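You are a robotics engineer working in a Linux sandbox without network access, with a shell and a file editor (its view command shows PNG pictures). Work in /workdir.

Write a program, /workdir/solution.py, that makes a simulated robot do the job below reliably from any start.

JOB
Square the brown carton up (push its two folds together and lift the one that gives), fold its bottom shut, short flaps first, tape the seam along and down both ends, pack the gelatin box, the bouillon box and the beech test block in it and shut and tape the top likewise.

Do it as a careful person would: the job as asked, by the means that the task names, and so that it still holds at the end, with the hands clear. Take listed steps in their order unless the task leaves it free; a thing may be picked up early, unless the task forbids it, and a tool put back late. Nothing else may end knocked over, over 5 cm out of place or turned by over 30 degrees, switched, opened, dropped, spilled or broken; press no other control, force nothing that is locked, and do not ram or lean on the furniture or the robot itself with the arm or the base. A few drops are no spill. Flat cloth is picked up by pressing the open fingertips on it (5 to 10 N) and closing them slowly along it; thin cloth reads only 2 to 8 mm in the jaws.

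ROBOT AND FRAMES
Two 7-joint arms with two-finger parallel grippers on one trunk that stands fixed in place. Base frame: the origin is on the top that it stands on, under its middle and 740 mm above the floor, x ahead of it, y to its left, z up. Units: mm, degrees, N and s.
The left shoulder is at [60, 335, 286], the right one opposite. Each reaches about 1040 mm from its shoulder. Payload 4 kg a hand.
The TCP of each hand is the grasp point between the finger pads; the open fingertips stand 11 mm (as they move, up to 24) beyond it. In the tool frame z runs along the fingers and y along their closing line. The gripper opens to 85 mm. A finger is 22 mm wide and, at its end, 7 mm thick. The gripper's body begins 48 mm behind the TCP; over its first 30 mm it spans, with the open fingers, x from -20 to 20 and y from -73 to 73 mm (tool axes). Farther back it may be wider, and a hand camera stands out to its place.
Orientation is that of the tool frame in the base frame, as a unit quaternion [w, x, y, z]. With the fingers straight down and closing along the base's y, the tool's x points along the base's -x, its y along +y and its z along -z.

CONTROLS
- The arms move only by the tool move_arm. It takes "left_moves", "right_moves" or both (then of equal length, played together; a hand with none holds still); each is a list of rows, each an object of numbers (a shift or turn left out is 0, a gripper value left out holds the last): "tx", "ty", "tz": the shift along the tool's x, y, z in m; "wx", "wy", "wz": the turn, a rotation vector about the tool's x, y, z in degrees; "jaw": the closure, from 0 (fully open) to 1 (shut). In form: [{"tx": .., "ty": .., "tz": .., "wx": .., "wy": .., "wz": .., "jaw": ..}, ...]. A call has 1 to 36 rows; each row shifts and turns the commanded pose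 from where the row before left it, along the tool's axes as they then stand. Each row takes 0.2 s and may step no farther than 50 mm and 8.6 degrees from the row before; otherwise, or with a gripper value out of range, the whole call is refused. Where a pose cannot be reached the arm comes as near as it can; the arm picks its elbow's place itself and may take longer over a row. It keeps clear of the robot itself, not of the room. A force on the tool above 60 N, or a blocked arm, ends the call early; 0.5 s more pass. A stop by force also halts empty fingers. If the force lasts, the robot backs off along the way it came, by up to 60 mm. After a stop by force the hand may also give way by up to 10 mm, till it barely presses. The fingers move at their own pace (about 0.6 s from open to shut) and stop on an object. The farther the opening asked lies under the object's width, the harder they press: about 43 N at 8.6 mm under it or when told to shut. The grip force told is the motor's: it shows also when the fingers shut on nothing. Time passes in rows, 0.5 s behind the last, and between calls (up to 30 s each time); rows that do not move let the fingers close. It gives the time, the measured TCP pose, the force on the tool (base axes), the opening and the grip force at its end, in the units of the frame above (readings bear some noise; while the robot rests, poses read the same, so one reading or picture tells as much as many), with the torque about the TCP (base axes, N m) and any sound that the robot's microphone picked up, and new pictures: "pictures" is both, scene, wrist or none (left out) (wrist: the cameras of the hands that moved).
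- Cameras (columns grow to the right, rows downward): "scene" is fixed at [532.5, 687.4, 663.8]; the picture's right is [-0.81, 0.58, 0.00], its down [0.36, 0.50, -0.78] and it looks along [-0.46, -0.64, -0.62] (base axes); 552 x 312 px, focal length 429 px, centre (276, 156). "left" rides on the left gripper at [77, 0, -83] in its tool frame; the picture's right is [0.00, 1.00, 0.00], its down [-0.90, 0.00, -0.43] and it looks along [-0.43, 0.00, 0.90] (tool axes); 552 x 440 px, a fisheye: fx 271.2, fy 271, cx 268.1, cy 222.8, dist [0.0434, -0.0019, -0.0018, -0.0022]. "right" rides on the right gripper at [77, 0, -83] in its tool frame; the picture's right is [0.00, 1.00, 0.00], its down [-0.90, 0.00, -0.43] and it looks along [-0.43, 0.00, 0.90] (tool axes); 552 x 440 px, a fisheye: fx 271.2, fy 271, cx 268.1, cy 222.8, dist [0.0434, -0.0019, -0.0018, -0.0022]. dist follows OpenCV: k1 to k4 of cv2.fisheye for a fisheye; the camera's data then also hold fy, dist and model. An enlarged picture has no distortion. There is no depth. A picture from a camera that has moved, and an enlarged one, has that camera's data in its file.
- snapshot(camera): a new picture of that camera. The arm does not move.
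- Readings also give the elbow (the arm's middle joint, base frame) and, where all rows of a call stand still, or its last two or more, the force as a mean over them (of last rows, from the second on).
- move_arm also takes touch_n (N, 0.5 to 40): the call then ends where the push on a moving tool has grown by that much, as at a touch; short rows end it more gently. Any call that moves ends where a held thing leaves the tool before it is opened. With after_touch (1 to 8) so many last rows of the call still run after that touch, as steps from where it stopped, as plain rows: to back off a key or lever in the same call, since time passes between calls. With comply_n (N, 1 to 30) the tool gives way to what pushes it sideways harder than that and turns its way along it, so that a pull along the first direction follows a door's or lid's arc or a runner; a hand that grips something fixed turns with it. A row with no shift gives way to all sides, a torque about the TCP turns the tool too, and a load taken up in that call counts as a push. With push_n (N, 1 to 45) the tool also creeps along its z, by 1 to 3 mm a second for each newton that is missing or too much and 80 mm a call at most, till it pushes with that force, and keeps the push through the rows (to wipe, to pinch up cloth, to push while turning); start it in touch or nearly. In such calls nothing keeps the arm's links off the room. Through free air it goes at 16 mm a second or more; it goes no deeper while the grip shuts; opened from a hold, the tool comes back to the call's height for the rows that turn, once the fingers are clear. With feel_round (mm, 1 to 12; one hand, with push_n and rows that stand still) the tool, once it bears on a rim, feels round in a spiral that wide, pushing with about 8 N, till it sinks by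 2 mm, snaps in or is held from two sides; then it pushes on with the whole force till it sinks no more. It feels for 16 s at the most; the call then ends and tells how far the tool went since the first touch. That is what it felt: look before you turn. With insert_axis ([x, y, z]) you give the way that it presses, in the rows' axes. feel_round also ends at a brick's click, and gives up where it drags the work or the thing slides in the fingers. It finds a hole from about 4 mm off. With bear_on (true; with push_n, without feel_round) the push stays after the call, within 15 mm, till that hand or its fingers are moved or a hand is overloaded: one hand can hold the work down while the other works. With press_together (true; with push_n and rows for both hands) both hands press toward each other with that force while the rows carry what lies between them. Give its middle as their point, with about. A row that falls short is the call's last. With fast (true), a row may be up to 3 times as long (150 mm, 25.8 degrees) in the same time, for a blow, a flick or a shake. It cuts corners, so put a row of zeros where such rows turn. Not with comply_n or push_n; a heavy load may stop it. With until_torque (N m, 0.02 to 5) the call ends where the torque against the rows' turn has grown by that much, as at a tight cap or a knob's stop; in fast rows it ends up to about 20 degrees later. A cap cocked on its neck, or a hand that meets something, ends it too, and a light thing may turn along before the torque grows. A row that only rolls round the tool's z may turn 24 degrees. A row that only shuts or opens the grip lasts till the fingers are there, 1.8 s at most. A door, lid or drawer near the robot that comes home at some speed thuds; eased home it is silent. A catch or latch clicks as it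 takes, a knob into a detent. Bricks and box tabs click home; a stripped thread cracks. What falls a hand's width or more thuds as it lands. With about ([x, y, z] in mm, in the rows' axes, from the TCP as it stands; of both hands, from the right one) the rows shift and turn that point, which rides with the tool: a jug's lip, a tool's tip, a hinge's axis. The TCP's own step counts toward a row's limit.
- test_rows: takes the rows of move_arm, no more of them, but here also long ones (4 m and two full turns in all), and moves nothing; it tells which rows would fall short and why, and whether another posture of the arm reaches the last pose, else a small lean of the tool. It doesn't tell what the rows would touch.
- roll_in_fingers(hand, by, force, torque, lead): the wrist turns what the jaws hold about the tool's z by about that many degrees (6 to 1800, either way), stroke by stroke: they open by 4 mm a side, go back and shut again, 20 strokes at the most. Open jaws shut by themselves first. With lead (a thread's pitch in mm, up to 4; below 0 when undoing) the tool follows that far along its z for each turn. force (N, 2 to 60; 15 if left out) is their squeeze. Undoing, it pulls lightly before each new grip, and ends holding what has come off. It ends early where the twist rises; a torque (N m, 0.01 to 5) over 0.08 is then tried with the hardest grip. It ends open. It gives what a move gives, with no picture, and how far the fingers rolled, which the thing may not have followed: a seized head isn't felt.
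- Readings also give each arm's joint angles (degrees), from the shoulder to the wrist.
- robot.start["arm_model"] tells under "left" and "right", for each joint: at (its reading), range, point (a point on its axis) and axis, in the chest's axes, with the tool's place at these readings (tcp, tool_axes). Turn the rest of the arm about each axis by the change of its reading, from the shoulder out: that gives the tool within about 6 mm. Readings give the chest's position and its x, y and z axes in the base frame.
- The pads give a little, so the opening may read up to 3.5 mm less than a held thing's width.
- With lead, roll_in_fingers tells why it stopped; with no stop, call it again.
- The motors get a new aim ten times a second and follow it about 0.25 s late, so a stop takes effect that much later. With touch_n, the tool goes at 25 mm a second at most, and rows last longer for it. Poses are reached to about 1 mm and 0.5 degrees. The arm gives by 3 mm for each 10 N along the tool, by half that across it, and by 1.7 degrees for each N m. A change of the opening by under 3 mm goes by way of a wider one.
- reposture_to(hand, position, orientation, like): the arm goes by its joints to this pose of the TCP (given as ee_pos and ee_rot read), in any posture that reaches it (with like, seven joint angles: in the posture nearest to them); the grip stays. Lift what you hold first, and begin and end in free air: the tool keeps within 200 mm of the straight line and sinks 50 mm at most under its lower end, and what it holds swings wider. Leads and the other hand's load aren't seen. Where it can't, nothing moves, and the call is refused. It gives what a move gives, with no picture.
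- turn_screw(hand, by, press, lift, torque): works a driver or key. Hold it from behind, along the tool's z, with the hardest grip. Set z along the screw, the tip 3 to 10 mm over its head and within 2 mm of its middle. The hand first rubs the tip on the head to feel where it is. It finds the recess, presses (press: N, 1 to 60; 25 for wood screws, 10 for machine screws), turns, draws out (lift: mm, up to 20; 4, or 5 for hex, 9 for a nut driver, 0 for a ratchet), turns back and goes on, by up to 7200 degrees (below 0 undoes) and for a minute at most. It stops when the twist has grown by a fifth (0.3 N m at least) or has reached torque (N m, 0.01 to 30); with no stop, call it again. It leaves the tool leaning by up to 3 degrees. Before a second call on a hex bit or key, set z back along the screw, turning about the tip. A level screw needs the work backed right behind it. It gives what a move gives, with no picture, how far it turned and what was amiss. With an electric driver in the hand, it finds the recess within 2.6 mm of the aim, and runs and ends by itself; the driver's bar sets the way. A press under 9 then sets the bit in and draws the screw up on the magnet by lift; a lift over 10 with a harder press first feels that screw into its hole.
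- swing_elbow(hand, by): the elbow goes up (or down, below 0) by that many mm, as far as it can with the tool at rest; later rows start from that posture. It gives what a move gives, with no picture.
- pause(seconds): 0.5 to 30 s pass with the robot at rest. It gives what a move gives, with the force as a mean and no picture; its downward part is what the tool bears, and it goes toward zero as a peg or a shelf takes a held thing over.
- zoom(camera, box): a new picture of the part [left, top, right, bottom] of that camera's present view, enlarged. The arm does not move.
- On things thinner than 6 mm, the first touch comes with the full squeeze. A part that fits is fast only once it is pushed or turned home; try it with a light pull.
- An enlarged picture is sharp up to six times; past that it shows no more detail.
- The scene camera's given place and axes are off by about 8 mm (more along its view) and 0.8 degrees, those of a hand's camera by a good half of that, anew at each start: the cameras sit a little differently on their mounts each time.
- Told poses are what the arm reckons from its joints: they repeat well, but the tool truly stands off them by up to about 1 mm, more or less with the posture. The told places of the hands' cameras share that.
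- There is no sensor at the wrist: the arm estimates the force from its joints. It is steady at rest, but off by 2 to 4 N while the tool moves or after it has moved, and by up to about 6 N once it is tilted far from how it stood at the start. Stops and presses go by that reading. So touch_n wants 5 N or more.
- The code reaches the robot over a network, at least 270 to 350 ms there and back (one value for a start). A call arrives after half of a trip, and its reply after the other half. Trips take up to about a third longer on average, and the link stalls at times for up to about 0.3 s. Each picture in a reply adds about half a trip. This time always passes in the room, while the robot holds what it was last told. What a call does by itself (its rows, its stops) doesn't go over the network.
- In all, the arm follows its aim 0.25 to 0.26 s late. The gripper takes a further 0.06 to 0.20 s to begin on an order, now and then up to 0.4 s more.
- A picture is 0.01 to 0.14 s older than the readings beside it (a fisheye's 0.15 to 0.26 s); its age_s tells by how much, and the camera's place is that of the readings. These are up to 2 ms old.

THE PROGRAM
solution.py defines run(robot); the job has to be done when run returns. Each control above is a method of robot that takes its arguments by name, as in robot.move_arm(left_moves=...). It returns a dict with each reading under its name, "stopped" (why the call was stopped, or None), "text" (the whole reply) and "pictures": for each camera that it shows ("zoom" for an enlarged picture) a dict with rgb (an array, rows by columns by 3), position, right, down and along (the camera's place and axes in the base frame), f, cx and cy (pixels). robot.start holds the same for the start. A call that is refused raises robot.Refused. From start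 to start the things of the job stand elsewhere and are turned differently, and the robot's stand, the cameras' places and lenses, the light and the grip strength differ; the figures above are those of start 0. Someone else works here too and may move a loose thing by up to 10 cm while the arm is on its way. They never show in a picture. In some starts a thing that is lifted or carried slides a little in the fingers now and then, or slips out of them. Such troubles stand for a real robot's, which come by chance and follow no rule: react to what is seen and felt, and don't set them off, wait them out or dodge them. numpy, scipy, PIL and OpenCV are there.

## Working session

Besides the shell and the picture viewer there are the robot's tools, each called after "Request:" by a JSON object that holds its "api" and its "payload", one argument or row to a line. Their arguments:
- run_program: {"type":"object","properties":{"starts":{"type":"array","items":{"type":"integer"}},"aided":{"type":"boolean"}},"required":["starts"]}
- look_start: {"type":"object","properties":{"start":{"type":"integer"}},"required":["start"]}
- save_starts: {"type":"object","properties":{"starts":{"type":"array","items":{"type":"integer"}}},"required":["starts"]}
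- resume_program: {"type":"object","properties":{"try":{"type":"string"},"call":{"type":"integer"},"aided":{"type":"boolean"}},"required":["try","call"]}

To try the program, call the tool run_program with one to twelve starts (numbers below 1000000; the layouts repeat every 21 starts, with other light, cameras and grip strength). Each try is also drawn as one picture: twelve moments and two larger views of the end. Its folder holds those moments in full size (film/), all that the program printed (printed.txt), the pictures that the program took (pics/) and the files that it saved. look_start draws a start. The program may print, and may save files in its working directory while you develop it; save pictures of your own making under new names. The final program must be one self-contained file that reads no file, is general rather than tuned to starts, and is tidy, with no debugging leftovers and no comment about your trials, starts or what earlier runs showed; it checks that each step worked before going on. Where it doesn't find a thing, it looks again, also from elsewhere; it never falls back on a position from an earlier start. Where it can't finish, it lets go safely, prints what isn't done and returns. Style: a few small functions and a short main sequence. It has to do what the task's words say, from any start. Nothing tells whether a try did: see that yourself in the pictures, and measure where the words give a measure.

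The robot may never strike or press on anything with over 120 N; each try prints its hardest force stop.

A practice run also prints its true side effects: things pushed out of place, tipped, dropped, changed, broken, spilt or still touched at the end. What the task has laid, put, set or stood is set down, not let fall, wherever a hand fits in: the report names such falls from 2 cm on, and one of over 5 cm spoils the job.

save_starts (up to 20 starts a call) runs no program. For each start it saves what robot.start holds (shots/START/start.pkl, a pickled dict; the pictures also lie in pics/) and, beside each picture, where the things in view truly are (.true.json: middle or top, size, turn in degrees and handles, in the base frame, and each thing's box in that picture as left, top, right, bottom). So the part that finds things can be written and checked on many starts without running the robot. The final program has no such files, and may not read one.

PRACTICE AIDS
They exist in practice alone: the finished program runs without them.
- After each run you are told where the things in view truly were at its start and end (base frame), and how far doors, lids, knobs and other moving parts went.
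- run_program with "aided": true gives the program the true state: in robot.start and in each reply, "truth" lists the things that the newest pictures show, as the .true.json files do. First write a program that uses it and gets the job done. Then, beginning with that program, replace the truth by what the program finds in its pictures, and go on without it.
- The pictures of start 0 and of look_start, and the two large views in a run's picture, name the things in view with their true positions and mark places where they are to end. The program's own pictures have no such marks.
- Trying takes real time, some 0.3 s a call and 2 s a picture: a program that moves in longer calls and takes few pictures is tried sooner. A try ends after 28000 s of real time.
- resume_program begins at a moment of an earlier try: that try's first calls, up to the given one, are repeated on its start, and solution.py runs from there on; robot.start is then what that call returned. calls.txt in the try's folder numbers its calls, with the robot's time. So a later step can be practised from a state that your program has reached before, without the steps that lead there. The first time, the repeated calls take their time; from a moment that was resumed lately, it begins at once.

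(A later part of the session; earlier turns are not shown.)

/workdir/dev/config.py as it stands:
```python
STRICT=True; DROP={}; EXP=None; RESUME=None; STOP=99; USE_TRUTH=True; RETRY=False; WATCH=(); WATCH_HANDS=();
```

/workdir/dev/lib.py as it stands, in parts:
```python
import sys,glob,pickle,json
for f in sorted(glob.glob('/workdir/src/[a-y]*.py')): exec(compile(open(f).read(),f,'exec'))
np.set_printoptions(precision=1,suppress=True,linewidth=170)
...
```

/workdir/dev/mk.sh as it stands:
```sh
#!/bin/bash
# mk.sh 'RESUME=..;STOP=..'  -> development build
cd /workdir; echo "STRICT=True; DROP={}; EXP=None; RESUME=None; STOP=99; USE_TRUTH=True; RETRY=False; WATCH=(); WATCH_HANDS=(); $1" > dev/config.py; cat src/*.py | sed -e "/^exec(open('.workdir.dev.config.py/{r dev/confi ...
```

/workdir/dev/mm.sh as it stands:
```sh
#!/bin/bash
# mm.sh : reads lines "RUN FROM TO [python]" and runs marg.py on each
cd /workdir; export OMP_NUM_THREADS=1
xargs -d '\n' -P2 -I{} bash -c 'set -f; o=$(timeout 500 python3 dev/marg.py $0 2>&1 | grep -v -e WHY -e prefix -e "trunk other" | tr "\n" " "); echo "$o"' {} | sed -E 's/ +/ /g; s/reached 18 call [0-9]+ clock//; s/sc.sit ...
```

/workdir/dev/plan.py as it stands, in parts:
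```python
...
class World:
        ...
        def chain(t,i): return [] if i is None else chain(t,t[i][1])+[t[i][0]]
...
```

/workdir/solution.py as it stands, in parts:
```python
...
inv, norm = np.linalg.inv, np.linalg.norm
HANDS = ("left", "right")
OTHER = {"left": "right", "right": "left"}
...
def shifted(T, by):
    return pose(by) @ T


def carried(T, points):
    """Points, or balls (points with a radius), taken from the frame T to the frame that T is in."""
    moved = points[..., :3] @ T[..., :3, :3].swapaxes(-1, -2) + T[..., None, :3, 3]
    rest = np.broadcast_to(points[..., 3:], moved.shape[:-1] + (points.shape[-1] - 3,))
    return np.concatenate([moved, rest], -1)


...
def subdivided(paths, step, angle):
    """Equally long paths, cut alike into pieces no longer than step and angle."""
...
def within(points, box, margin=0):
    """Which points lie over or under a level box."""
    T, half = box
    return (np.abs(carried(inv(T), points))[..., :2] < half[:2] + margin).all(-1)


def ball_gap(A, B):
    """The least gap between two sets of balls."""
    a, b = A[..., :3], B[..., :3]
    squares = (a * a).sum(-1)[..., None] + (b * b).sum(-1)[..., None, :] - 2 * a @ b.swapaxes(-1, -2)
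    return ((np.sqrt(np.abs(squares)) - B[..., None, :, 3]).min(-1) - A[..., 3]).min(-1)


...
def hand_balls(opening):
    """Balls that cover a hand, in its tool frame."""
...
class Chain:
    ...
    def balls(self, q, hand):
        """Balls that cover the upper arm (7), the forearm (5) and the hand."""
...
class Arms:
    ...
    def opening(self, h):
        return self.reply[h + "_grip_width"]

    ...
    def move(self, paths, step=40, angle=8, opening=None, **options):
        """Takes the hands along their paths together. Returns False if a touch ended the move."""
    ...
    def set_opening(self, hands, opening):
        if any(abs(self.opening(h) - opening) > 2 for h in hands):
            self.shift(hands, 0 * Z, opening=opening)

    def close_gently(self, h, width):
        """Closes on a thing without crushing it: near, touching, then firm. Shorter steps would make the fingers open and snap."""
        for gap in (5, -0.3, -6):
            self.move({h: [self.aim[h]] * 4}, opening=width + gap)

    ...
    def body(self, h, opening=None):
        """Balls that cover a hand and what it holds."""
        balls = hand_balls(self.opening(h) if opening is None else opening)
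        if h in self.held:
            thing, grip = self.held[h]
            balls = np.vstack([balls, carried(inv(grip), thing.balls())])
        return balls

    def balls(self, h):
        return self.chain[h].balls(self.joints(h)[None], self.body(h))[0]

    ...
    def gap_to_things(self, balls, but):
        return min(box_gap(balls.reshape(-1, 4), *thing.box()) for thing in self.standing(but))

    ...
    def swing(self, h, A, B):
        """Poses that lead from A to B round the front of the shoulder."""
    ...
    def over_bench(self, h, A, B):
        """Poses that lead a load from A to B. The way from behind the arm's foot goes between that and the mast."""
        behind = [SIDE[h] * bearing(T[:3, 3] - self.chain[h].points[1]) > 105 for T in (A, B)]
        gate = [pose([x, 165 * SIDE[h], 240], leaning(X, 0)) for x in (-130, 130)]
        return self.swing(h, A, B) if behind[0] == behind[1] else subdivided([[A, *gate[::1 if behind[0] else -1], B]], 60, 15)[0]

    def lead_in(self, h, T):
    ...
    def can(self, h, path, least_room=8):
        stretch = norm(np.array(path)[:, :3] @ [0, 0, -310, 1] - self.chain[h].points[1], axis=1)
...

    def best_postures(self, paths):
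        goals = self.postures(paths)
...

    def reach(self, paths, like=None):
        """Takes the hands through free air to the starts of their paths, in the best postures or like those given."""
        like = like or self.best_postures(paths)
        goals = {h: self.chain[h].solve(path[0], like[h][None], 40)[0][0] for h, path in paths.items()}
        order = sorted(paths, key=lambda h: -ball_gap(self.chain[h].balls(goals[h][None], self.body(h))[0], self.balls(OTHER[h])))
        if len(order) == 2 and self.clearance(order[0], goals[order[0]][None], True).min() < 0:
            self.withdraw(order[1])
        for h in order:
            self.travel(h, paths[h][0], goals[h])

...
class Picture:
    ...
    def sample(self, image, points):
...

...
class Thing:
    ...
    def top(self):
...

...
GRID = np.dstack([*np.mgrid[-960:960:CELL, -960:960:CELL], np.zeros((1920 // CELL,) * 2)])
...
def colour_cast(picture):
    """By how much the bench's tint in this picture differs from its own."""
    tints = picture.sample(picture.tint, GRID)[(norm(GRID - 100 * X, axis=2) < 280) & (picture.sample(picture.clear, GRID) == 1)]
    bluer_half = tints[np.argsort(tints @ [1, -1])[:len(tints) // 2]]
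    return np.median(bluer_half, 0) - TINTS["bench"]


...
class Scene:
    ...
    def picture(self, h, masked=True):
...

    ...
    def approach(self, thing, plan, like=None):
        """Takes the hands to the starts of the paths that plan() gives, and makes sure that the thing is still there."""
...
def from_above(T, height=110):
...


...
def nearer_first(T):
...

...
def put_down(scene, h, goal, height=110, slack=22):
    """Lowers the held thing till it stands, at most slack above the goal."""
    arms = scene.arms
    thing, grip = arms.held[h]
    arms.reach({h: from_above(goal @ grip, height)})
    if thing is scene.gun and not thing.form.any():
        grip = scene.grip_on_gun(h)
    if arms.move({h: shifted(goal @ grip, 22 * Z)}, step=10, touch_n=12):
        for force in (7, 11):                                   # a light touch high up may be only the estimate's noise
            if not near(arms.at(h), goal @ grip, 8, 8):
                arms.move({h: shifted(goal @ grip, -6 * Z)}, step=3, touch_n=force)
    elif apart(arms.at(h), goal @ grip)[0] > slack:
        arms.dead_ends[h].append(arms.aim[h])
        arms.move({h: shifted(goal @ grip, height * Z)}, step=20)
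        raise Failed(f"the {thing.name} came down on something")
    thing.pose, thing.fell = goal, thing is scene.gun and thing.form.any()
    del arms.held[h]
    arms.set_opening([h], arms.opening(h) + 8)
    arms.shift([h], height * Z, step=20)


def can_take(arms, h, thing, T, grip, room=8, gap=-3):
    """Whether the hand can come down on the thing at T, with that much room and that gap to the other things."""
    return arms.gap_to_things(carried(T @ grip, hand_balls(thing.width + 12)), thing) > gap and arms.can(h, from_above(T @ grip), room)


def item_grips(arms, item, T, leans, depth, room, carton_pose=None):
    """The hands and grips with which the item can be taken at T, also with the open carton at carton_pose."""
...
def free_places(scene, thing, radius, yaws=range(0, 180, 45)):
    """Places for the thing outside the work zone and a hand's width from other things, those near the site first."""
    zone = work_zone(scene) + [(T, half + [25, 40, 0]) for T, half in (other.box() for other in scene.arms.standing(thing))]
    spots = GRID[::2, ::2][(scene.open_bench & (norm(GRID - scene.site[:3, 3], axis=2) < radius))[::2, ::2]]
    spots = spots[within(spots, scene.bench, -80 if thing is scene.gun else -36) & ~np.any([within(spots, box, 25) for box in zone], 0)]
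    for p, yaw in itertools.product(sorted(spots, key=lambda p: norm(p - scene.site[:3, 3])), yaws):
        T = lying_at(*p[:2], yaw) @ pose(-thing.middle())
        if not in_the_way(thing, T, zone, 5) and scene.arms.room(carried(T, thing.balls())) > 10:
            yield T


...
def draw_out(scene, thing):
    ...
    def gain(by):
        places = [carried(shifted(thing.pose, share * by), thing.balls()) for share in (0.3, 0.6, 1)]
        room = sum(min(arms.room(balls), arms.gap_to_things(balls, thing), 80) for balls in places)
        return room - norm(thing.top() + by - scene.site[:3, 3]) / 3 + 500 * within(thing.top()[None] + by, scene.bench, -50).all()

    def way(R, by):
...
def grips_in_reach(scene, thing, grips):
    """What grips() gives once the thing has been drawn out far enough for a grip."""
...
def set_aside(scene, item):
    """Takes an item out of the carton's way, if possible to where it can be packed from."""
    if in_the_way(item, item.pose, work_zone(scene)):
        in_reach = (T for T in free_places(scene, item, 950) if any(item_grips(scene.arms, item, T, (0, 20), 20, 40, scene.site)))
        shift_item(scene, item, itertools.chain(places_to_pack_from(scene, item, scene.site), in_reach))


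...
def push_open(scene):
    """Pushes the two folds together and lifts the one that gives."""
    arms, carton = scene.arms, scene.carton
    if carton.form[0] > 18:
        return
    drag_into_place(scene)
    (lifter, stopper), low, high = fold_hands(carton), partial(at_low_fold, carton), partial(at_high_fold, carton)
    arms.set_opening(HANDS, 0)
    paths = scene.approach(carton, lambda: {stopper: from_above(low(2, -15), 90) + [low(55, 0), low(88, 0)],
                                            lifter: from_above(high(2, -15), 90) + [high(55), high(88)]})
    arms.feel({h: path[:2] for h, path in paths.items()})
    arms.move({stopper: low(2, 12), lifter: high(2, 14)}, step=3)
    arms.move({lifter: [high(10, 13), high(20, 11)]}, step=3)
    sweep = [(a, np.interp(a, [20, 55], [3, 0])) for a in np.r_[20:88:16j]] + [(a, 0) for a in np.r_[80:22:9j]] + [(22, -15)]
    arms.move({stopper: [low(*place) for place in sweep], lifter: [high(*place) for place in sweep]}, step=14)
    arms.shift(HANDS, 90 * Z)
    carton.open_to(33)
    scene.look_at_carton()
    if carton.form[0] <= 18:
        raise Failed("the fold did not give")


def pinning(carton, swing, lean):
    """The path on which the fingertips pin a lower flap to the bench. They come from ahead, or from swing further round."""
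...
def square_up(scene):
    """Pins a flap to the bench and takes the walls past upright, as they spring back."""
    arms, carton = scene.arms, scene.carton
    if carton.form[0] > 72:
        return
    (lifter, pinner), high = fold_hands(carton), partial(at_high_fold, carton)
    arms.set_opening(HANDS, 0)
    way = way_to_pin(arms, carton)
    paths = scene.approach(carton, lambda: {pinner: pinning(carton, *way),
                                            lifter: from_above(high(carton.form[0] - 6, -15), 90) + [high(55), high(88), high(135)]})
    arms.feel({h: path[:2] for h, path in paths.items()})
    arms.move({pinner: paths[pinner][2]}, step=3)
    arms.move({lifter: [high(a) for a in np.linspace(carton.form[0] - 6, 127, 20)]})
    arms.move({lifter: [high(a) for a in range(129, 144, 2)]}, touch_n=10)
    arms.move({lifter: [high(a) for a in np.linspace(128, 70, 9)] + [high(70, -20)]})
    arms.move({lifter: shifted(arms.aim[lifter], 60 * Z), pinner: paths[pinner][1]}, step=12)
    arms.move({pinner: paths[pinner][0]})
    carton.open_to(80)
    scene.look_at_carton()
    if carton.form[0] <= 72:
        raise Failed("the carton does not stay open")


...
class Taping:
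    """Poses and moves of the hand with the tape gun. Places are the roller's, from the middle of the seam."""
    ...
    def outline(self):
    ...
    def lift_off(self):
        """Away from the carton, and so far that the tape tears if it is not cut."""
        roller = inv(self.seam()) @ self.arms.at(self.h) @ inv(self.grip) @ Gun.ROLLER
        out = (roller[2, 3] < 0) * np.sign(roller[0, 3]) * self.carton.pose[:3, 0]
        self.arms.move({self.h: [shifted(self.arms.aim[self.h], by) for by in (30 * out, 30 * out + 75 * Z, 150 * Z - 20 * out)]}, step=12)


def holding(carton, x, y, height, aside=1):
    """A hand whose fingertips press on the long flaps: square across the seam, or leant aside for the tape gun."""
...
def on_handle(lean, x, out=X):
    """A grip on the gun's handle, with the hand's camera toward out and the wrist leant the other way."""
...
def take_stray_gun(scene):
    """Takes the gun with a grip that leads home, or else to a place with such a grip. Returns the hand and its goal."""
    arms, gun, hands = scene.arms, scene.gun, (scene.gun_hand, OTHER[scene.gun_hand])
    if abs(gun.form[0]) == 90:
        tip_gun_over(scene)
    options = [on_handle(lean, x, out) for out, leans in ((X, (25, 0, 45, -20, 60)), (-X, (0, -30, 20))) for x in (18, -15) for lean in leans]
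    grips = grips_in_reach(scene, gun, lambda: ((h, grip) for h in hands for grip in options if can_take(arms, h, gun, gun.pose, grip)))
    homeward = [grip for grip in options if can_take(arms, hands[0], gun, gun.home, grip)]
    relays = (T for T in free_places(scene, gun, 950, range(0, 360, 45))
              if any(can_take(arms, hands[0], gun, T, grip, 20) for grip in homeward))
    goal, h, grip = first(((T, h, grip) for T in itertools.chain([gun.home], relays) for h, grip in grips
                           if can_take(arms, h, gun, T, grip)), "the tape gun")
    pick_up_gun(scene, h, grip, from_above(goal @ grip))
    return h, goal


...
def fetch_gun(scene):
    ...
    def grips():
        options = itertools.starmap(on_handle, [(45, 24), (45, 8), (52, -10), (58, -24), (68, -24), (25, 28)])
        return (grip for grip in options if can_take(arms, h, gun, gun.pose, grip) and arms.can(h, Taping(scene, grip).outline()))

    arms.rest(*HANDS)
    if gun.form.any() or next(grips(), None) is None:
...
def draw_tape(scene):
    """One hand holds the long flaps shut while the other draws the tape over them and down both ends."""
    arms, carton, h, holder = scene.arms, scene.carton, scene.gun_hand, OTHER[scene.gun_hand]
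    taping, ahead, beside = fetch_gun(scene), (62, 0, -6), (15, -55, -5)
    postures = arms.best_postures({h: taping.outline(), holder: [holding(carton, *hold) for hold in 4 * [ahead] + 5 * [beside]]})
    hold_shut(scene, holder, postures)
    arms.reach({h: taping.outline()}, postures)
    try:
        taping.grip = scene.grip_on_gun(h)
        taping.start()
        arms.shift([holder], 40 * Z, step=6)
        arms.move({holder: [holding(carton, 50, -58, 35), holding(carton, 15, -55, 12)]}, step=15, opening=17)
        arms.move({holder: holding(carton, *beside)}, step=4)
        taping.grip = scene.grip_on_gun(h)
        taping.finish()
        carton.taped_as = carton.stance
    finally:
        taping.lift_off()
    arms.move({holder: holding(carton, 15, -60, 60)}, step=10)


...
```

```bash
cd /workdir; cat src/[a-y]*.py > /tmp/before.py; python3 - <<'E'
import glob
def rep(a,b):
    n=0
    for f in glob.glob('src/[a-y]*.py'):
        s=open(f).read(); n+=s.count(a); open(f,'w').write(s.replace(a,b))
    assert n==1,(a,n)
rep('''"""Closes on a thing without crushing it: near, touching, then firm. Shorter steps would make the fingers open and snap."""''',
'''"""Closes on a thing without crushing it: near, touching, then firm. Shorter steps go by way of a wider opening."""''')
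rep('''        return self.swing(h, A, B) if behind[0] == behind[1] else subdivided([[A, *gate[::1 if behind[0] else -1], B]], 60, 15)[0]
''','''        return (self.swing(h, A, B) if behind[0] == behind[1]
                else subdivided([[A, *gate[::1 if behind[0] else -1], B]], 60, 15)[0])
''')
rep('''        order = sorted(paths, key=lambda h: -ball_gap(self.chain[h].balls(goals[h][None], self.body(h))[0], self.balls(OTHER[h])))
''','''        order = sorted(paths, key=lambda h: -ball_gap(self.chain[h].balls(goals[h][None], self.body(h))[0],
                                                      self.balls(OTHER[h])))
''')
rep('''    tints = picture.sample(picture.tint, GRID)[(norm(GRID - 100 * X, axis=2) < 280) & (picture.sample(picture.clear, GRID) == 1)]
''','''    in_view = (norm(GRID - 100 * X, axis=2) < 280) & (picture.sample(picture.clear, GRID) == 1)
    tints = picture.sample(picture.tint, GRID)[in_view]
''')
rep('''    return arms.gap_to_things(carried(T @ grip, hand_balls(thing.width + 12)), thing) > gap and arms.can(h, from_above(T @ grip), room)
''','''    hand = carried(T @ grip, hand_balls(thing.width + 12))
    return arms.gap_to_things(hand, thing) > gap and arms.can(h, from_above(T @ grip), room)
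''')
rep('''    spots = spots[within(spots, scene.bench, -80 if thing is scene.gun else -36) & ~np.any([within(spots, box, 25) for box in zone], 0)]
''','''    taken = np.any([within(spots, box, 25) for box in zone], 0)
    spots = spots[within(spots, scene.bench, -80 if thing is scene.gun else -36) & ~taken]
''')
rep('''    arms = scene.arms
    arms.set_opening(HANDS, 0)
    for room, by, lean, h, angle in itertools.product((16, -2), shifts, (0, 20, 35, 50), nearer_first(thing.pose), range(0, 360, 30)):
''','''    arms, hands = scene.arms, nearer_first(thing.pose)
    arms.set_opening(HANDS, 0)
    for room, by, lean, h, angle in itertools.product((16, -2), shifts, (0, 20, 35, 50), hands, range(0, 360, 30)):
''')
rep('''        return room - norm(thing.top() + by - scene.site[:3, 3]) / 3 + 500 * within(thing.top()[None] + by, scene.bench, -50).all()
''','''        on_bench = within(thing.top()[None] + by, scene.bench, -50).all()
        return room - norm(thing.top() + by - scene.site[:3, 3]) / 3 + 500 * on_bench
''')
rep('''        in_reach = (T for T in free_places(scene, item, 950) if any(item_grips(scene.arms, item, T, (0, 20), 20, 40, scene.site)))
''','''        in_reach = (T for T in free_places(scene, item, 950)
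                    if any(item_grips(scene.arms, item, T, (0, 20), 20, 40, scene.site)))
''')
rep('''    paths = scene.approach(carton, lambda: {pinner: pinning(carton, *way),
                                            lifter: from_above(high(carton.form[0] - 6, -15), 90) + [high(55), high(88), high(135)]})
''','''    paths = scene.approach(carton, lambda: {
        pinner: pinning(carton, *way), lifter: from_above(high(carton.form[0] - 6, -15), 90) + [high(55), high(88), high(135)]})
''')
rep('''        self.arms.move({self.h: [shifted(self.arms.aim[self.h], by) for by in (30 * out, 30 * out + 75 * Z, 150 * Z - 20 * out)]}, step=12)
''','''        shifts = 30 * out, 30 * out + 75 * Z, 150 * Z - 20 * out
        self.arms.move({self.h: [shifted(self.arms.aim[self.h], by) for by in shifts]}, step=12)
''')
rep('''    options = [on_handle(lean, x, out) for out, leans in ((X, (25, 0, 45, -20, 60)), (-X, (0, -30, 20))) for x in (18, -15) for lean in leans]
    grips = grips_in_reach(scene, gun, lambda: ((h, grip) for h in hands for grip in options if can_take(arms, h, gun, gun.pose, grip)))
''','''    options = [on_handle(lean, x, out) for out, leans in ((X, (25, 0, 45, -20, 60)), (-X, (0, -30, 20)))
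               for x in (18, -15) for lean in leans]
    grips = grips_in_reach(scene, gun, lambda: ((h, grip) for h in hands for grip in options
                                                if can_take(arms, h, gun, gun.pose, grip)))
''')
rep('''        return (grip for grip in options if can_take(arms, h, gun, gun.pose, grip) and arms.can(h, Taping(scene, grip).outline()))
''','''        return (grip for grip in options
                if can_take(arms, h, gun, gun.pose, grip) and arms.can(h, Taping(scene, grip).outline()))
''')
rep('''    postures = arms.best_postures({h: taping.outline(), holder: [holding(carton, *hold) for hold in 4 * [ahead] + 5 * [beside]]})
''','''    holds = [holding(carton, *hold) for hold in 4 * [ahead] + 5 * [beside]]
    postures = arms.best_postures({h: taping.outline(), holder: holds})
''')
E
dev/mk.sh ''; printf '062_start67 1 18\n062_start77 1 18\n' | dev/mm.sh | cut -c1-400; cat src/[a-y]*.py > solution.py; python3 -m py_compile solution.py; diff /tmp/before.py solution.py | grep -c '^>' ; sed -n '/^def colour_cast/,/^def without/p' solution.py; cp solution.py /tmp/final_064.py; wc solution.py
```

```text
start77  1053  5push.r:r2F4@11 6squa.l:j4r22 10pick.r:r-11F0@11 [10tap r45 z440 39s] 11roll.r:r-5tap@11 14pick.l:r5T@19 [15bee r0 z285 13s] 16bend.r:r4F4@23 17pick.r:j4r61 [17tap r45 z373 31s] 
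start67  1152  [10tap l45 z439 35s] 14pick.r:r-1T@9 [14bou r0 z276 11s] [17tap l45 z384 32s] near6hr-bee:5 near11cr-bee:-1 
29
def colour_cast(picture):
    """By how much the bench's tint in this picture differs from its own."""
    in_view = (norm(GRID - 100 * X, axis=2) < 280) & (picture.sample(picture.clear, GRID) == 1)
    tints = picture.sample(picture.tint, GRID)[in_view]
    bluer_half = tints[np.argsort(tints @ [1, -1])[:len(tints) // 2]]
    return np.median(bluer_half, 0) - TINTS["bench"]


def without_specks(mask, least_width):
 1926 11612 91492 solution.py
```

Request:
{"api": "run_program", "payload": {
  "starts": [73,74,75,76,78,79,80,81,82,83,84,98]
}}

```text
start 73: the program ran to its end; ended at 1628 s after 535 calls; force stops 0; side effects: none; picture: runs/064_start73/film.png
truly, at the start (base frame, mm): brown carton middle [44.0, 157.0, 2.0], turned 135.0 degrees; gelatin box middle [100.0, -170.0, 15.0], turned 27.0 degrees; brown carton inside top [75.0, 189.0, 79.0], turned 135.0 degrees; bouillon box middle [196.0, -2.0, 16.0], turned 80.0 degrees; beech test block middle [302.0, 76.0, 18.0], turned 50.0 degrees; brown carton left bottom flap middle [129.0, 192.0, 8.0], turned to 0.0 degrees (shut 90.0, open 0.0); brown carton left wall middle [69.0, 132.0, 8.0], turned to 2.0 degrees (shut 90.0, open 0.0); brown carton front bottom flap middle [107.0, 220.0, 2.0], turned to 0.0 degrees (shut 90.0, open 0.0); brown carton left top flap middle [9.0, 72.0, 8.0], turned to 0.0 degrees (shut 90.0, open 0.0)
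truly, at the end (base frame, mm): brown carton middle [233.0, -165.0, 52.0], turned -179.0 degrees; brown carton front top flap middle [232.0, -127.0, 103.0], turned to 90.3 degrees (shut 90.0, open 0.0); blue drive gear middle [542.0, -469.0, 12.0], turned 155.0 degrees; brown carton left top flap middle [302.0, -88.0, 99.0], turned to 90.0 degrees (shut 90.0, open 0.0)
truly, parts that move: brown carton left bottom flap turns from 90 (shut) to 0 (open) degrees: 0 at the start, 0 to 166.5 on the way, 89.7 at the end; brown carton left wall turns from 90 (shut) to 0 (open) degrees: 2 at the start, 2 to 135 on the way, 87.8 at the end; brown carton front bottom flap turns from 90 (shut) to 0 (open) degrees: 0 at the start, -0.1 to 90.3 on the way, 90 at the end; brown carton left top flap turns from 90 (shut) to 0 (open) degrees: 0 at the start, 0 to 162.7 on the way, 90 at the end; brown carton back bottom flap turns from 90 (shut) to 0 (open) degrees: 0 at the start, 0 to 90.3 on the way, 90 at the end; brown carton front top flap turns from 90 (shut) to 0 (open) degrees: 0 at the start, -77.6 to 90.3 on the way, 90.3 at the end; brown carton back top flap turns from 90 (shut) to 0 (open) degrees: 0 at the start, -76.1 to 90.3 on the way, 90.2 at the end; brown carton back wall turns from 90 (shut) to 0 (open) degrees: 178 at the start, 45 to 178 on the way, 92.2 at the end

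start 74: the program ran to its end; ended at 1460 s after 500 calls; force stops 0; side effects: none; picture: runs/064_start74/film.png
truly, at the start (base frame, mm): brown carton middle [142.0, 80.0, 2.0], turned 90.0 degrees; gelatin box middle [-5.0, -224.0, 15.0], turned -79.0 degrees; brown carton inside top [187.0, 80.0, 79.0], turned 90.0 degrees; bouillon box middle [128.0, -230.0, 16.0], turned 30.0 degrees; beech test block middle [217.0, -94.0, 18.0], turned -16.0 degrees; brown carton front bottom flap middle [231.0, 80.0, 2.0], turned to 0.0 degrees (shut 90.0, open 0.0); brown carton back bottom flap middle [231.0, 230.0, 11.0], turned to 0.0 degrees (shut 90.0, open 0.0); brown carton left bottom flap middle [227.0, 45.0, 8.0], turned to 0.0 degrees (shut 90.0, open 0.0); brown carton back wall middle [142.0, 230.0, 11.0], turned to 178.0 degrees (shut 90.0, open 0.0); brown carton left wall middle [142.0, 45.0, 8.0], turned to 2.0 degrees (shut 90.0, open 0.0)
truly, at the end (base frame, mm): brown carton middle [235.0, -166.0, 52.0], turned -180.0 degrees; brown carton front top flap middle [235.0, -128.0, 103.0], turned to 90.3 degrees (shut 90.0, open 0.0); brown carton left top flap middle [306.0, -91.0, 99.0], turned to 90.0 degrees (shut 90.0, open 0.0)
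truly, parts that move: brown carton front bottom flap turns from 90 (shut) to 0 (open) degrees: 0 at the start, -0.1 to 90.3 on the way, 90 at the end; brown carton back bottom flap turns from 90 (shut) to 0 (open) degrees: 0 at the start, 0 to 90.3 on the way, 90 at the end; brown carton left bottom flap turns from 90 (shut) to 0 (open) degrees: 0 at the start, 0 to 163.4 on the way, 89.7 at the end; brown carton back wall turns from 90 (shut) to 0 (open) degrees: 178 at the start, 45 to 178 on the way, 92.6 at the end; brown carton left wall turns from 90 (shut) to 0 (open) degrees: 2 at the start, 2 to 135 on the way, 87.4 at the end; brown carton back top flap turns from 90 (shut) to 0 (open) degrees: 0 at the start, -76 to 90.3 on the way, 90.2 at the end; brown carton front top flap turns from 90 (shut) to 0 (open) degrees: 0 at the start, -76.9 to 90.3 on the way, 90.3 at the end; brown carton left top flap turns from 90 (shut) to 0 (open) degrees: 0 at the start, 0 to 164.1 on the way, 90 at the end

start 75: the program ran to its end; ended at 781 s after 162 calls; force stops 0; side effects: none; picture: runs/064_start75/film.png
truly, at the start (base frame, mm): brown carton middle [99.0, 123.0, 2.0], turned 123.0 degrees; gelatin box middle [85.0, -157.0, 15.0], turned 148.0 degrees; brown carton inside top [137.0, 147.0, 79.0], turned 123.0 degrees; bouillon box middle [300.0, -28.0, 16.0], turned 61.0 degrees; beech test block middle [194.0, -123.0, 18.0], turned 129.0 degrees; brown carton left bottom flap middle [190.0, 140.0, 8.0], turned to 0.0 degrees (shut 90.0, open 0.0); brown carton left wall middle [119.0, 94.0, 8.0], turned to 2.0 degrees (shut 90.0, open 0.0); brown carton front bottom flap middle [174.0, 172.0, 2.0], turned to 0.0 degrees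 (shut 90.0, open 0.0); brown carton back bottom flap middle [92.0, 297.0, 11.0], turned to 0.0 degrees (shut 90.0, open 0.0); brown carton left top flap middle [48.0, 47.0, 8.0], turned to 0.0 degrees (shut 90.0, open 0.0)
truly, at the end (base frame, mm): brown carton middle [99.0, 123.0, 2.0], turned 123.0 degrees; gelatin box middle [29.0, -190.0, 15.0], turned 139.0 degrees; brown carton inside top [137.0, 147.0, 79.0], turned 123.0 degrees; bouillon box middle [300.0, -28.0, 16.0], turned 61.0 degrees; beech test block middle [194.0, -123.0, 18.0], turned 129.0 degrees; blue drive gear middle [543.0, -469.0, 12.0], turned 155.0 degrees
truly, parts that move: brown carton left bottom flap turns from 90 (shut) to 0 (open) degrees: 0 at the start, 0 to 0 on the way, 0 at the end; brown carton left wall turns from 90 (shut) to 0 (open) degrees: 2 at the start, 2 to 2 on the way, 2 at the end; brown carton front bottom flap turns from 90 (shut) to 0 (open) degrees: 0 at the start, 0 to 0 on the way, 0 at the end; brown carton back bottom flap turns from 90 (shut) to 0 (open) degrees: 0 at the start, 0 to 0 on the way, 0 at the end; brown carton left top flap turns from 90 (shut) to 0 (open) degrees: 0 at the start, 0 to 0 on the way, 0 at the end; brown carton back wall turns from 90 (shut) to 0 (open) degrees: 178 at the start, 178 to 178 on the way, 178 at the end; brown carton front top flap turns from 90 (shut) to 0 (open) degrees: 0 at the start, 0 to 0 on the way, 0 at the end; brown carton back top flap turns from 90 (shut) to 0 (open) degrees: 0 at the start, 0 to 0 on the way, 0 at the end
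Trying again: a hand met something on its way.
Trying again: no arm can reach a free place for the gelatin box.
Trying again: no arm can reach a free place for the gelatin box.
Trying again: no arm can reach a free place for the gelatin box.
Trying again: no arm can reach a free place for the gelatin box.
Trying again: no arm can reach a free place for the gelatin box.
Gave up: no arm can reach a free place for the gelatin box. Not done: move the gelatin box out of the way; move the bouillon box out of the way; move the beech test block out of the way; bring the carton within reach; push the carton open; square it up; stand it bottom up; turn it for taping; fold the bottom shut; tape the bottom; turn the carton over; open the top wide; pack the gelatin box; pack the bouillon box; pack the beech test block; fold the top shut; tape the top.

start 76: the program ran to its end; ended at 1605 s after 517 calls; force stops 0; side effects: none; picture: runs/064_start76/film.png
truly, at the start (base frame, mm): brown carton middle [44.0, 157.0, 2.0], turned 135.0 degrees; gelatin box middle [83.0, -147.0, 15.0], turned 171.0 degrees; brown carton inside top [75.0, 189.0, 79.0], turned 135.0 degrees; bouillon box middle [156.0, -78.0, 16.0], turned 109.0 degrees; beech test block middle [344.0, 2.0, 18.0], turned -120.0 degrees; brown carton left bottom flap middle [129.0, 192.0, 8.0], turned to 0.0 degrees (shut 90.0, open 0.0); brown carton left wall middle [69.0, 132.0, 8.0], turned to 2.0 degrees (shut 90.0, open 0.0); brown carton front bottom flap middle [107.0, 220.0, 2.0], turned to 0.0 degrees (shut 90.0, open 0.0)
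truly, at the end (base frame, mm): brown carton middle [229.0, -164.0, 52.0], turned 179.0 degrees; brown carton front top flap middle [230.0, -125.0, 103.0], turned to 90.3 degrees (shut 90.0, open 0.0); blue drive gear middle [543.0, -469.0, 12.0], turned 155.0 degrees; brown carton left top flap middle [302.0, -89.0, 99.0], turned to 90.0 degrees (shut 90.0, open 0.0)
truly, parts that move: brown carton left bottom flap turns from 90 (shut) to 0 (open) degrees: 0 at the start, 0 to 165.2 on the way, 89.7 at the end; brown carton left wall turns from 90 (shut) to 0 (open) degrees: 2 at the start, 2 to 135 on the way, 88.2 at the end; brown carton front bottom flap turns from 90 (shut) to 0 (open) degrees: 0 at the start, -0.1 to 90.3 on the way, 90 at the end; brown carton left top flap turns from 90 (shut) to 0 (open) degrees: 0 at the start, 0 to 161.5 on the way, 90 at the end; brown carton back bottom flap turns from 90 (shut) to 0 (open) degrees: 0 at the start, 0 to 90.3 on the way, 90 at the end; brown carton back top flap turns from 90 (shut) to 0 (open) degrees: 0 at the start, -74.9 to 90.3 on the way, 90.2 at the end; brown carton front top flap turns from 90 (shut) to 0 (open) degrees: 0 at the start, -76.8 to 90.3 on the way, 90.3 at the end; brown carton back wall turns from 90 (shut) to 0 (open) degrees: 178 at the start, 45 to 178 on the way, 91.8 at the end

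start 78: the program ran to its end; ended at 1637 s after 519 calls; force stops 0; side effects: none; picture: runs/064_start78/film.png
truly, at the start (base frame, mm): brown carton middle [142.0, 80.0, 2.0], turned 90.0 degrees; gelatin box middle [152.0, -93.0, 15.0], turned -51.0 degrees; brown carton inside top [187.0, 80.0, 79.0], turned 90.0 degrees; bouillon box middle [252.0, -159.0, 16.0], turned 101.0 degrees; beech test block middle [145.0, -243.0, 18.0], turned 4.0 degrees; brown carton back bottom flap middle [231.0, 230.0, 11.0], turned to 0.0 degrees (shut 90.0, open 0.0); brown carton front bottom flap middle [231.0, 80.0, 2.0], turned to 0.0 degrees (shut 90.0, open 0.0); brown carton left bottom flap middle [227.0, 45.0, 8.0], turned to 0.0 degrees (shut 90.0, open 0.0); brown carton back wall middle [142.0, 230.0, 11.0], turned to 178.0 degrees (shut 90.0, open 0.0); brown carton left wall middle [142.0, 45.0, 8.0], turned to 2.0 degrees (shut 90.0, open 0.0)
truly, at the end (base frame, mm): brown carton middle [230.0, -168.0, 52.0], turned 179.0 degrees; brown carton front top flap middle [231.0, -129.0, 103.0], turned to 90.3 degrees (shut 90.0, open 0.0); brown carton left top flap middle [302.0, -93.0, 99.0], turned to 90.0 degrees (shut 90.0, open 0.0)
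truly, parts that move: brown carton back bottom flap turns from 90 (shut) to 0 (open) degrees: 0 at the start, 0 to 90.3 on the way, 90 at the end; brown carton front bottom flap turns from 90 (shut) to 0 (open) degrees: 0 at the start, -0.1 to 90.3 on the way, 90 at the end; brown carton left bottom flap turns from 90 (shut) to 0 (open) degrees: 0 at the start, 0 to 166.7 on the way, 89.7 at the end; brown carton back wall turns from 90 (shut) to 0 (open) degrees: 178 at the start, 45 to 178 on the way, 92.1 at the end; brown carton left wall turns from 90 (shut) to 0 (open) degrees: 2 at the start, 2 to 135 on the way, 87.9 at the end; brown carton back top flap turns from 90 (shut) to 0 (open) degrees: 0 at the start, -74.8 to 90.3 on the way, 90.2 at the end; brown carton front top flap turns from 90 (shut) to 0 (open) degrees: 0 at the start, -76.4 to 90.3 on the way, 90.3 at the end; brown carton left top flap turns from 90 (shut) to 0 (open) degrees: 0 at the start, 0 to 162.7 on the way, 90 at the end
Trying again: the fingers missed the beech test block.

start 79: the program ran to its end; ended at 2014 s after 646 calls; force stops 0; side effects: none; picture: runs/064_start79/film.png
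truly, at the start (base frame, mm): brown carton middle [140.0, 23.0, 2.0], turned 86.0 degrees; brown carton inside top [185.0, 21.0, 79.0], turned 86.0 degrees; bouillon box middle [110.0, -172.0, 16.0], turned -171.0 degrees; beech test block middle [253.0, -210.0, 18.0], turned -85.0 degrees
truly, at the end (base frame, mm): brown carton middle [232.0, -169.0, 52.0], turned 178.0 degrees; brown carton front top flap middle [233.0, -131.0, 103.0], turned to 90.3 degrees (shut 90.0, open 0.0); brown carton left top flap middle [305.0, -96.0, 99.0], turned to 90.0 degrees (shut 90.0, open 0.0)
truly, parts that move: brown carton back bottom flap turns from 90 (shut) to 0 (open) degrees: 0 at the start, 0 to 90.3 on the way, 90 at the end; brown carton back wall turns from 90 (shut) to 0 (open) degrees: 178 at the start, 45.1 to 178 on the way, 92.3 at the end; brown carton back top flap turns from 90 (shut) to 0 (open) degrees: 0 at the start, -76 to 90.3 on the way, 90.2 at the end; brown carton front bottom flap turns from 90 (shut) to 0 (open) degrees: 0 at the start, -0.1 to 90.3 on the way, 90 at the end; brown carton left bottom flap turns from 90 (shut) to 0 (open) degrees: 0 at the start, 0 to 165.4 on the way, 89.7 at the end; brown carton left wall turns from 90 (shut) to 0 (open) degrees: 2 at the start, 2 to 134.9 on the way, 87.7 at the end; brown carton front top flap turns from 90 (shut) to 0 (open) degrees: 0 at the start, -76.3 to 90.3 on the way, 90.3 at the end; brown carton left top flap turns from 90 (shut) to 0 (open) degrees: 0 at the start, 0 to 162.8 on the way, 90 at the end
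Trying again: the fingers missed the beech test block.
Trying again: the gelatin box left the fingers.
Trying again: the gelatin box left the fingers.

start 80: the program ran to its end; ended at 2094 s after 692 calls; force stops 0; side effects: none; picture: runs/064_start80/film.png
truly, at the start (base frame, mm): brown carton middle [44.0, 157.0, 2.0], turned 135.0 degrees; gelatin box middle [98.0, -120.0, 15.0], turned -146.0 degrees; brown carton inside top [75.0, 189.0, 79.0], turned 135.0 degrees; bouillon box middle [217.0, 15.0, 16.0], turned 35.0 degrees; beech test block middle [313.0, 72.0, 18.0], turned -79.0 degrees; brown carton left bottom flap middle [129.0, 192.0, 8.0], turned to 0.0 degrees (shut 90.0, open 0.0)
truly, at the end (base frame, mm): brown carton middle [233.0, -163.0, 52.0], turned -179.0 degrees; brown carton front top flap middle [233.0, -125.0, 103.0], turned to 90.3 degrees (shut 90.0, open 0.0); blue drive gear middle [542.0, -469.0, 12.0], turned 155.0 degrees; brown carton left top flap middle [303.0, -87.0, 99.0], turned to 90.0 degrees (shut 90.0, open 0.0)
truly, parts that move: brown carton left bottom flap turns from 90 (shut) to 0 (open) degrees: 0 at the start, 0 to 164 on the way, 89.7 at the end; brown carton front bottom flap turns from 90 (shut) to 0 (open) degrees: 0 at the start, -0.1 to 90.3 on the way, 90 at the end; brown carton left wall turns from 90 (shut) to 0 (open) degrees: 2 at the start, 2 to 135 on the way, 87.6 at the end; brown carton left top flap turns from 90 (shut) to 0 (open) degrees: 0 at the start, 0 to 163.1 on the way, 90 at the end; brown carton back bottom flap turns from 90 (shut) to 0 (open) degrees: 0 at the start, 0 to 90.3 on the way, 90 at the end; brown carton front top flap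 turns from 90 (shut) to 0 (open) degrees: 0 at the start, -77.4 to 90.3 on the way, 90.3 at the end; brown carton back top flap turns from 90 (shut) to 0 (open) degrees: 0 at the start, -76 to 90.3 on the way, 90.2 at the end; brown carton back wall turns from 90 (shut) to 0 (open) degrees: 178 at the start, 45 to 178 on the way, 92.4 at the end
Trying again: the fingers missed the bouillon box.
Trying again: the tape does not lie along the seam and down both ends.

start 81: the program ran to its end; ended at 1487 s after 496 calls; force stops 0; side effects: none; picture: runs/064_start81/film.png
truly, at the start (base frame, mm): brown carton middle [44.0, 157.0, 2.0], turned 135.0 degrees; gelatin box middle [133.0, -175.0, 15.0], turned 8.0 degrees; brown carton inside top [75.0, 189.0, 79.0], turned 135.0 degrees; bouillon box middle [279.0, -71.0, 16.0], turned -33.0 degrees; beech test block middle [132.0, -54.0, 18.0], turned 53.0 degrees; brown carton left bottom flap middle [129.0, 192.0, 8.0], turned to 0.0 degrees (shut 90.0, open 0.0); brown carton left wall middle [69.0, 132.0, 8.0], turned to 2.0 degrees (shut 90.0, open 0.0); brown carton front bottom flap middle [107.0, 220.0, 2.0], turned to 0.0 degrees (shut 90.0, open 0.0)
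truly, at the end (base frame, mm): brown carton middle [232.0, -162.0, 52.0], turned -179.0 degrees; blue drive gear middle [542.0, -469.0, 12.0], turned 155.0 degrees; brown carton front top flap middle [231.0, -124.0, 103.0], turned to 90.3 degrees (shut 90.0, open 0.0); brown carton left top flap middle [301.0, -85.0, 99.0], turned to 90.0 degrees (shut 90.0, open 0.0)
truly, parts that move: brown carton left bottom flap turns from 90 (shut) to 0 (open) degrees: 0 at the start, 0 to 166.9 on the way, 89.7 at the end; brown carton left wall turns from 90 (shut) to 0 (open) degrees: 2 at the start, 2 to 135 on the way, 87.8 at the end; brown carton front bottom flap turns from 90 (shut) to 0 (open) degrees: 0 at the start, -0.1 to 90.3 on the way, 90 at the end; brown carton left top flap turns from 90 (shut) to 0 (open) degrees: 0 at the start, 0 to 161.8 on the way, 90 at the end; brown carton back bottom flap turns from 90 (shut) to 0 (open) degrees: 0 at the start, 0 to 90.3 on the way, 90 at the end; brown carton front top flap turns from 90 (shut) to 0 (open) degrees: 0 at the start, -77.7 to 90.3 on the way, 90.3 at the end; brown carton back top flap turns from 90 (shut) to 0 (open) degrees: 0 at the start, -75.5 to 90.3 on the way, 90.2 at the end; brown carton back wall turns from 90 (shut) to 0 (open) degrees: 178 at the start, 45 to 178 on the way, 92.2 at the end

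start 82: the program ran to its end; ended at 1823 s after 588 calls; force stops 0; side effects: none; picture: runs/064_start82/film.png
truly, at the start (base frame, mm): brown carton middle [28.0, 149.0, 2.0], turned 140.0 degrees; gelatin box middle [92.0, -200.0, 15.0], turned -104.0 degrees; brown carton inside top [57.0, 183.0, 79.0], turned 140.0 degrees; bouillon box middle [175.0, 42.0, 16.0], turned 169.0 degrees; beech test block middle [331.0, -95.0, 18.0], turned 170.0 degrees; brown carton left bottom flap middle [110.0, 191.0, 8.0], turned to 0.0 degrees (shut 90.0, open 0.0); brown carton left wall middle [55.0, 126.0, 8.0], turned to 2.0 degrees (shut 90.0, open 0.0); brown carton front bottom flap middle [85.0, 217.0, 2.0], turned to 0.0 degrees (shut 90.0, open 0.0); brown carton left top flap middle [0.0, 61.0, 8.0], turned to 0.0 degrees (shut 90.0, open 0.0)
truly, at the end (base frame, mm): brown carton middle [223.0, -166.0, 52.0], turned 179.0 degrees; brown carton front top flap middle [224.0, -128.0, 103.0], turned to 90.3 degrees (shut 90.0, open 0.0); blue drive gear middle [543.0, -469.0, 12.0], turned 155.0 degrees; brown carton left top flap middle [295.0, -92.0, 99.0], turned to 90.0 degrees (shut 90.0, open 0.0)
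truly, parts that move: brown carton left bottom flap turns from 90 (shut) to 0 (open) degrees: 0 at the start, 0 to 163.5 on the way, 89.7 at the end; brown carton left wall turns from 90 (shut) to 0 (open) degrees: 2 at the start, 2 to 135 on the way, 87.6 at the end; brown carton front bottom flap turns from 90 (shut) to 0 (open) degrees: 0 at the start, -0.1 to 90.3 on the way, 90 at the end; brown carton left top flap turns from 90 (shut) to 0 (open) degrees: 0 at the start, 0 to 163.2 on the way, 90 at the end; brown carton back top flap turns from 90 (shut) to 0 (open) degrees: 0 at the start, -76.7 to 90.3 on the way, 90.2 at the end; brown carton front top flap turns from 90 (shut) to 0 (open) degrees: 0 at the start, -77.3 to 90.3 on the way, 90.3 at the end; brown carton back wall turns from 90 (shut) to 0 (open) degrees: 178 at the start, 45 to 178 on the way, 92.4 at the end; brown carton back bottom flap turns from 90 (shut) to 0 (open) degrees: 0 at the start, 0 to 90.3 on the way, 90 at the end
Trying again: a hand met something on its way.

start 83: the program ran to its end; ended at 1632 s after 550 calls; force stops 0; side effects: none; picture: runs/064_start83/film.png
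truly, at the start (base frame, mm): brown carton middle [44.0, 157.0, 2.0], turned 135.0 degrees; gelatin box middle [122.0, -173.0, 15.0], turned 144.0 degrees; brown carton inside top [75.0, 189.0, 79.0], turned 135.0 degrees; bouillon box middle [279.0, -61.0, 16.0], turned 139.0 degrees; beech test block middle [135.0, -57.0, 18.0], turned 40.0 degrees; brown carton left bottom flap middle [129.0, 192.0, 8.0], turned to 0.0 degrees (shut 90.0, open 0.0); brown carton left wall middle [69.0, 132.0, 8.0], turned to 2.0 degrees (shut 90.0, open 0.0); brown carton front bottom flap middle [107.0, 220.0, 2.0], turned to 0.0 degrees (shut 90.0, open 0.0)
truly, at the end (base frame, mm): brown carton middle [227.0, -164.0, 52.0], turned -180.0 degrees; blue drive gear middle [543.0, -469.0, 12.0], turned 155.0 degrees; brown carton front top flap middle [227.0, -125.0, 103.0], turned to 90.3 degrees (shut 90.0, open 0.0); brown carton left top flap middle [298.0, -88.0, 99.0], turned to 90.0 degrees (shut 90.0, open 0.0)
truly, parts that move: brown carton left bottom flap turns from 90 (shut) to 0 (open) degrees: 0 at the start, 0 to 162.7 on the way, 89.7 at the end; brown carton left wall turns from 90 (shut) to 0 (open) degrees: 2 at the start, 2 to 135 on the way, 87.9 at the end; brown carton front bottom flap turns from 90 (shut) to 0 (open) degrees: 0 at the start, -0.1 to 90.3 on the way, 90.1 at the end; brown carton left top flap turns from 90 (shut) to 0 (open) degrees: 0 at the start, 0 to 162.7 on the way, 90 at the end; brown carton back bottom flap turns from 90 (shut) to 0 (open) degrees: 0 at the start, 0 to 90.3 on the way, 90 at the end; brown carton front top flap turns from 90 (shut) to 0 (open) degrees: 0 at the start, -77.3 to 90.3 on the way,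 90.3 at the end; brown carton back top flap turns from 90 (shut) to 0 (open) degrees: 0 at the start, -76.8 to 90.3 on the way, 90.2 at the end; brown carton right top flap turns from 90 (shut) to 0 (open) degrees: -0 at the start, -0 to 164.8 on the way, 90 at the end

start 84: the program ran to its end; ended at 1391 s after 481 calls; force stops 0; side effects: none; picture: runs/064_start84/film.png
truly, at the start (base frame, mm): brown carton middle [142.0, 80.0, 2.0], turned 90.0 degrees; gelatin box middle [57.0, -193.0, 15.0], turned -5.0 degrees; brown carton inside top [187.0, 80.0, 79.0], turned 90.0 degrees; bouillon box middle [163.0, -244.0, 16.0], turned 6.0 degrees; beech test block middle [262.0, -197.0, 18.0], turned 138.0 degrees; brown carton back bottom flap middle [231.0, 230.0, 11.0], turned to 0.0 degrees (shut 90.0, open 0.0); brown carton front bottom flap middle [231.0, 80.0, 2.0], turned to 0.0 degrees (shut 90.0, open 0.0); brown carton left bottom flap middle [227.0, 45.0, 8.0], turned to 0.0 degrees (shut 90.0, open 0.0); brown carton back wall middle [142.0, 230.0, 11.0], turned to 178.0 degrees (shut 90.0, open 0.0); brown carton left wall middle [142.0, 45.0, 8.0], turned to 2.0 degrees (shut 90.0, open 0.0)
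truly, at the end (base frame, mm): brown carton middle [236.0, -168.0, 52.0], turned -180.0 degrees; brown carton front top flap middle [236.0, -130.0, 103.0], turned to 90.3 degrees (shut 90.0, open 0.0); brown carton left top flap middle [307.0, -92.0, 99.0], turned to 90.0 degrees (shut 90.0, open 0.0)
truly, parts that move: brown carton back bottom flap turns from 90 (shut) to 0 (open) degrees: 0 at the start, 0 to 90.3 on the way, 90 at the end; brown carton front bottom flap turns from 90 (shut) to 0 (open) degrees: 0 at the start, -0.1 to 90.3 on the way, 90 at the end; brown carton left bottom flap turns from 90 (shut) to 0 (open) degrees: 0 at the start, 0 to 163.6 on the way, 89.7 at the end; brown carton back wall turns from 90 (shut) to 0 (open) degrees: 178 at the start, 45 to 178 on the way, 92.6 at the end; brown carton left wall turns from 90 (shut) to 0 (open) degrees: 2 at the start, 2 to 135 on the way, 87.4 at the end; brown carton back top flap turns from 90 (shut) to 0 (open) degrees: 0 at the start, -75.7 to 90.3 on the way, 90.2 at the end; brown carton front top flap turns from 90 (shut) to 0 (open) degrees: 0 at the start, -77 to 90.3 on the way, 90.3 at the end; brown carton left top flap turns from 90 (shut) to 0 (open) degrees: 0 at the start, 0 to 162.8 on the way, 90 at the end

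start 98: the program ran to its end; ended at 1652 s after 572 calls; force stops 0; side effects: none; picture: runs/064_start98/film.png
truly, at the start (base frame, mm): brown carton middle [194.0, -36.0, 2.0], turned -97.0 degrees; gelatin box middle [201.0, 306.0, 15.0], turned 56.0 degrees; brown carton inside top [150.0, -30.0, 79.0], turned -97.0 degrees; bouillon box middle [180.0, 178.0, 16.0], turned 1.0 degrees; beech test block middle [13.0, 238.0, 18.0], turned -160.0 degrees; carton leaflet middle [484.0, 4.0, 133.0], turned -98.0 degrees; brown carton left top flap middle [283.0, -11.0, 8.0], turned to 0.0 degrees (shut 90.0, open 0.0); brown carton front top flap middle [283.0, -47.0, 2.0], turned to 0.0 degrees (shut 90.0, open 0.0); brown carton left wall middle [199.0, -1.0, 8.0], turned to 2.0 degrees (shut 90.0, open 0.0); brown carton back top flap middle [264.0, -195.0, 11.0], turned to 0.0 degrees (shut 90.0, open 0.0); brown carton left bottom flap middle [115.0, 10.0, 8.0], turned to 0.0 degrees (shut 90.0, open 0.0); brown carton front bottom flap middle [106.0, -24.0, 2.0], turned to 0.0 degrees (shut 90.0, open 0.0); brown carton back wall middle [176.0, -184.0, 11.0], turned to 178.0 degrees (shut 90.0, open 0.0); brown carton back bottom flap middle [87.0, -173.0, 11.0], turned to 0.0 degrees (shut 90.0, open 0.0)
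truly, at the end (base frame, mm): brown carton middle [313.0, 89.0, 52.0], turned -90.0 degrees; red tape gun middle [191.0, -485.0, 29.0], turned 6.0 degrees; brown carton front top flap middle [275.0, 89.0, 103.0], turned to 90.2 degrees (shut 90.0, open 0.0)
truly, parts that move: brown carton left top flap turns from 90 (shut) to 0 (open) degrees: 0 at the start, 0 to 164.5 on the way, 90 at the end; brown carton front top flap turns from 90 (shut) to 0 (open) degrees: 0 at the start, -75.4 to 90.3 on the way, 90.2 at the end; brown carton left wall turns from 90 (shut) to 0 (open) degrees: 2 at the start, 2 to 135 on the way, 88 at the end; brown carton back top flap turns from 90 (shut) to 0 (open) degrees: 0 at the start, -76 to 90.3 on the way, 90.3 at the end; brown carton left bottom flap turns from 90 (shut) to 0 (open) degrees: 0 at the start, 0 to 162.5 on the way, 89.7 at the end; brown carton front bottom flap turns from 90 (shut) to 0 (open) degrees: 0 at the start, -0.1 to 90.3 on the way, 90 at the end; brown carton back wall turns from 90 (shut) to 0 (open) degrees: 178 at the start, 45 to 178 on the way, 92 at the end; brown carton back bottom flap turns from 90 (shut) to 0 (open) degrees: 0 at the start, 0 to 90.3 on the way, 90 at the end
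Trying again: the roller does not bear on the carton.
```

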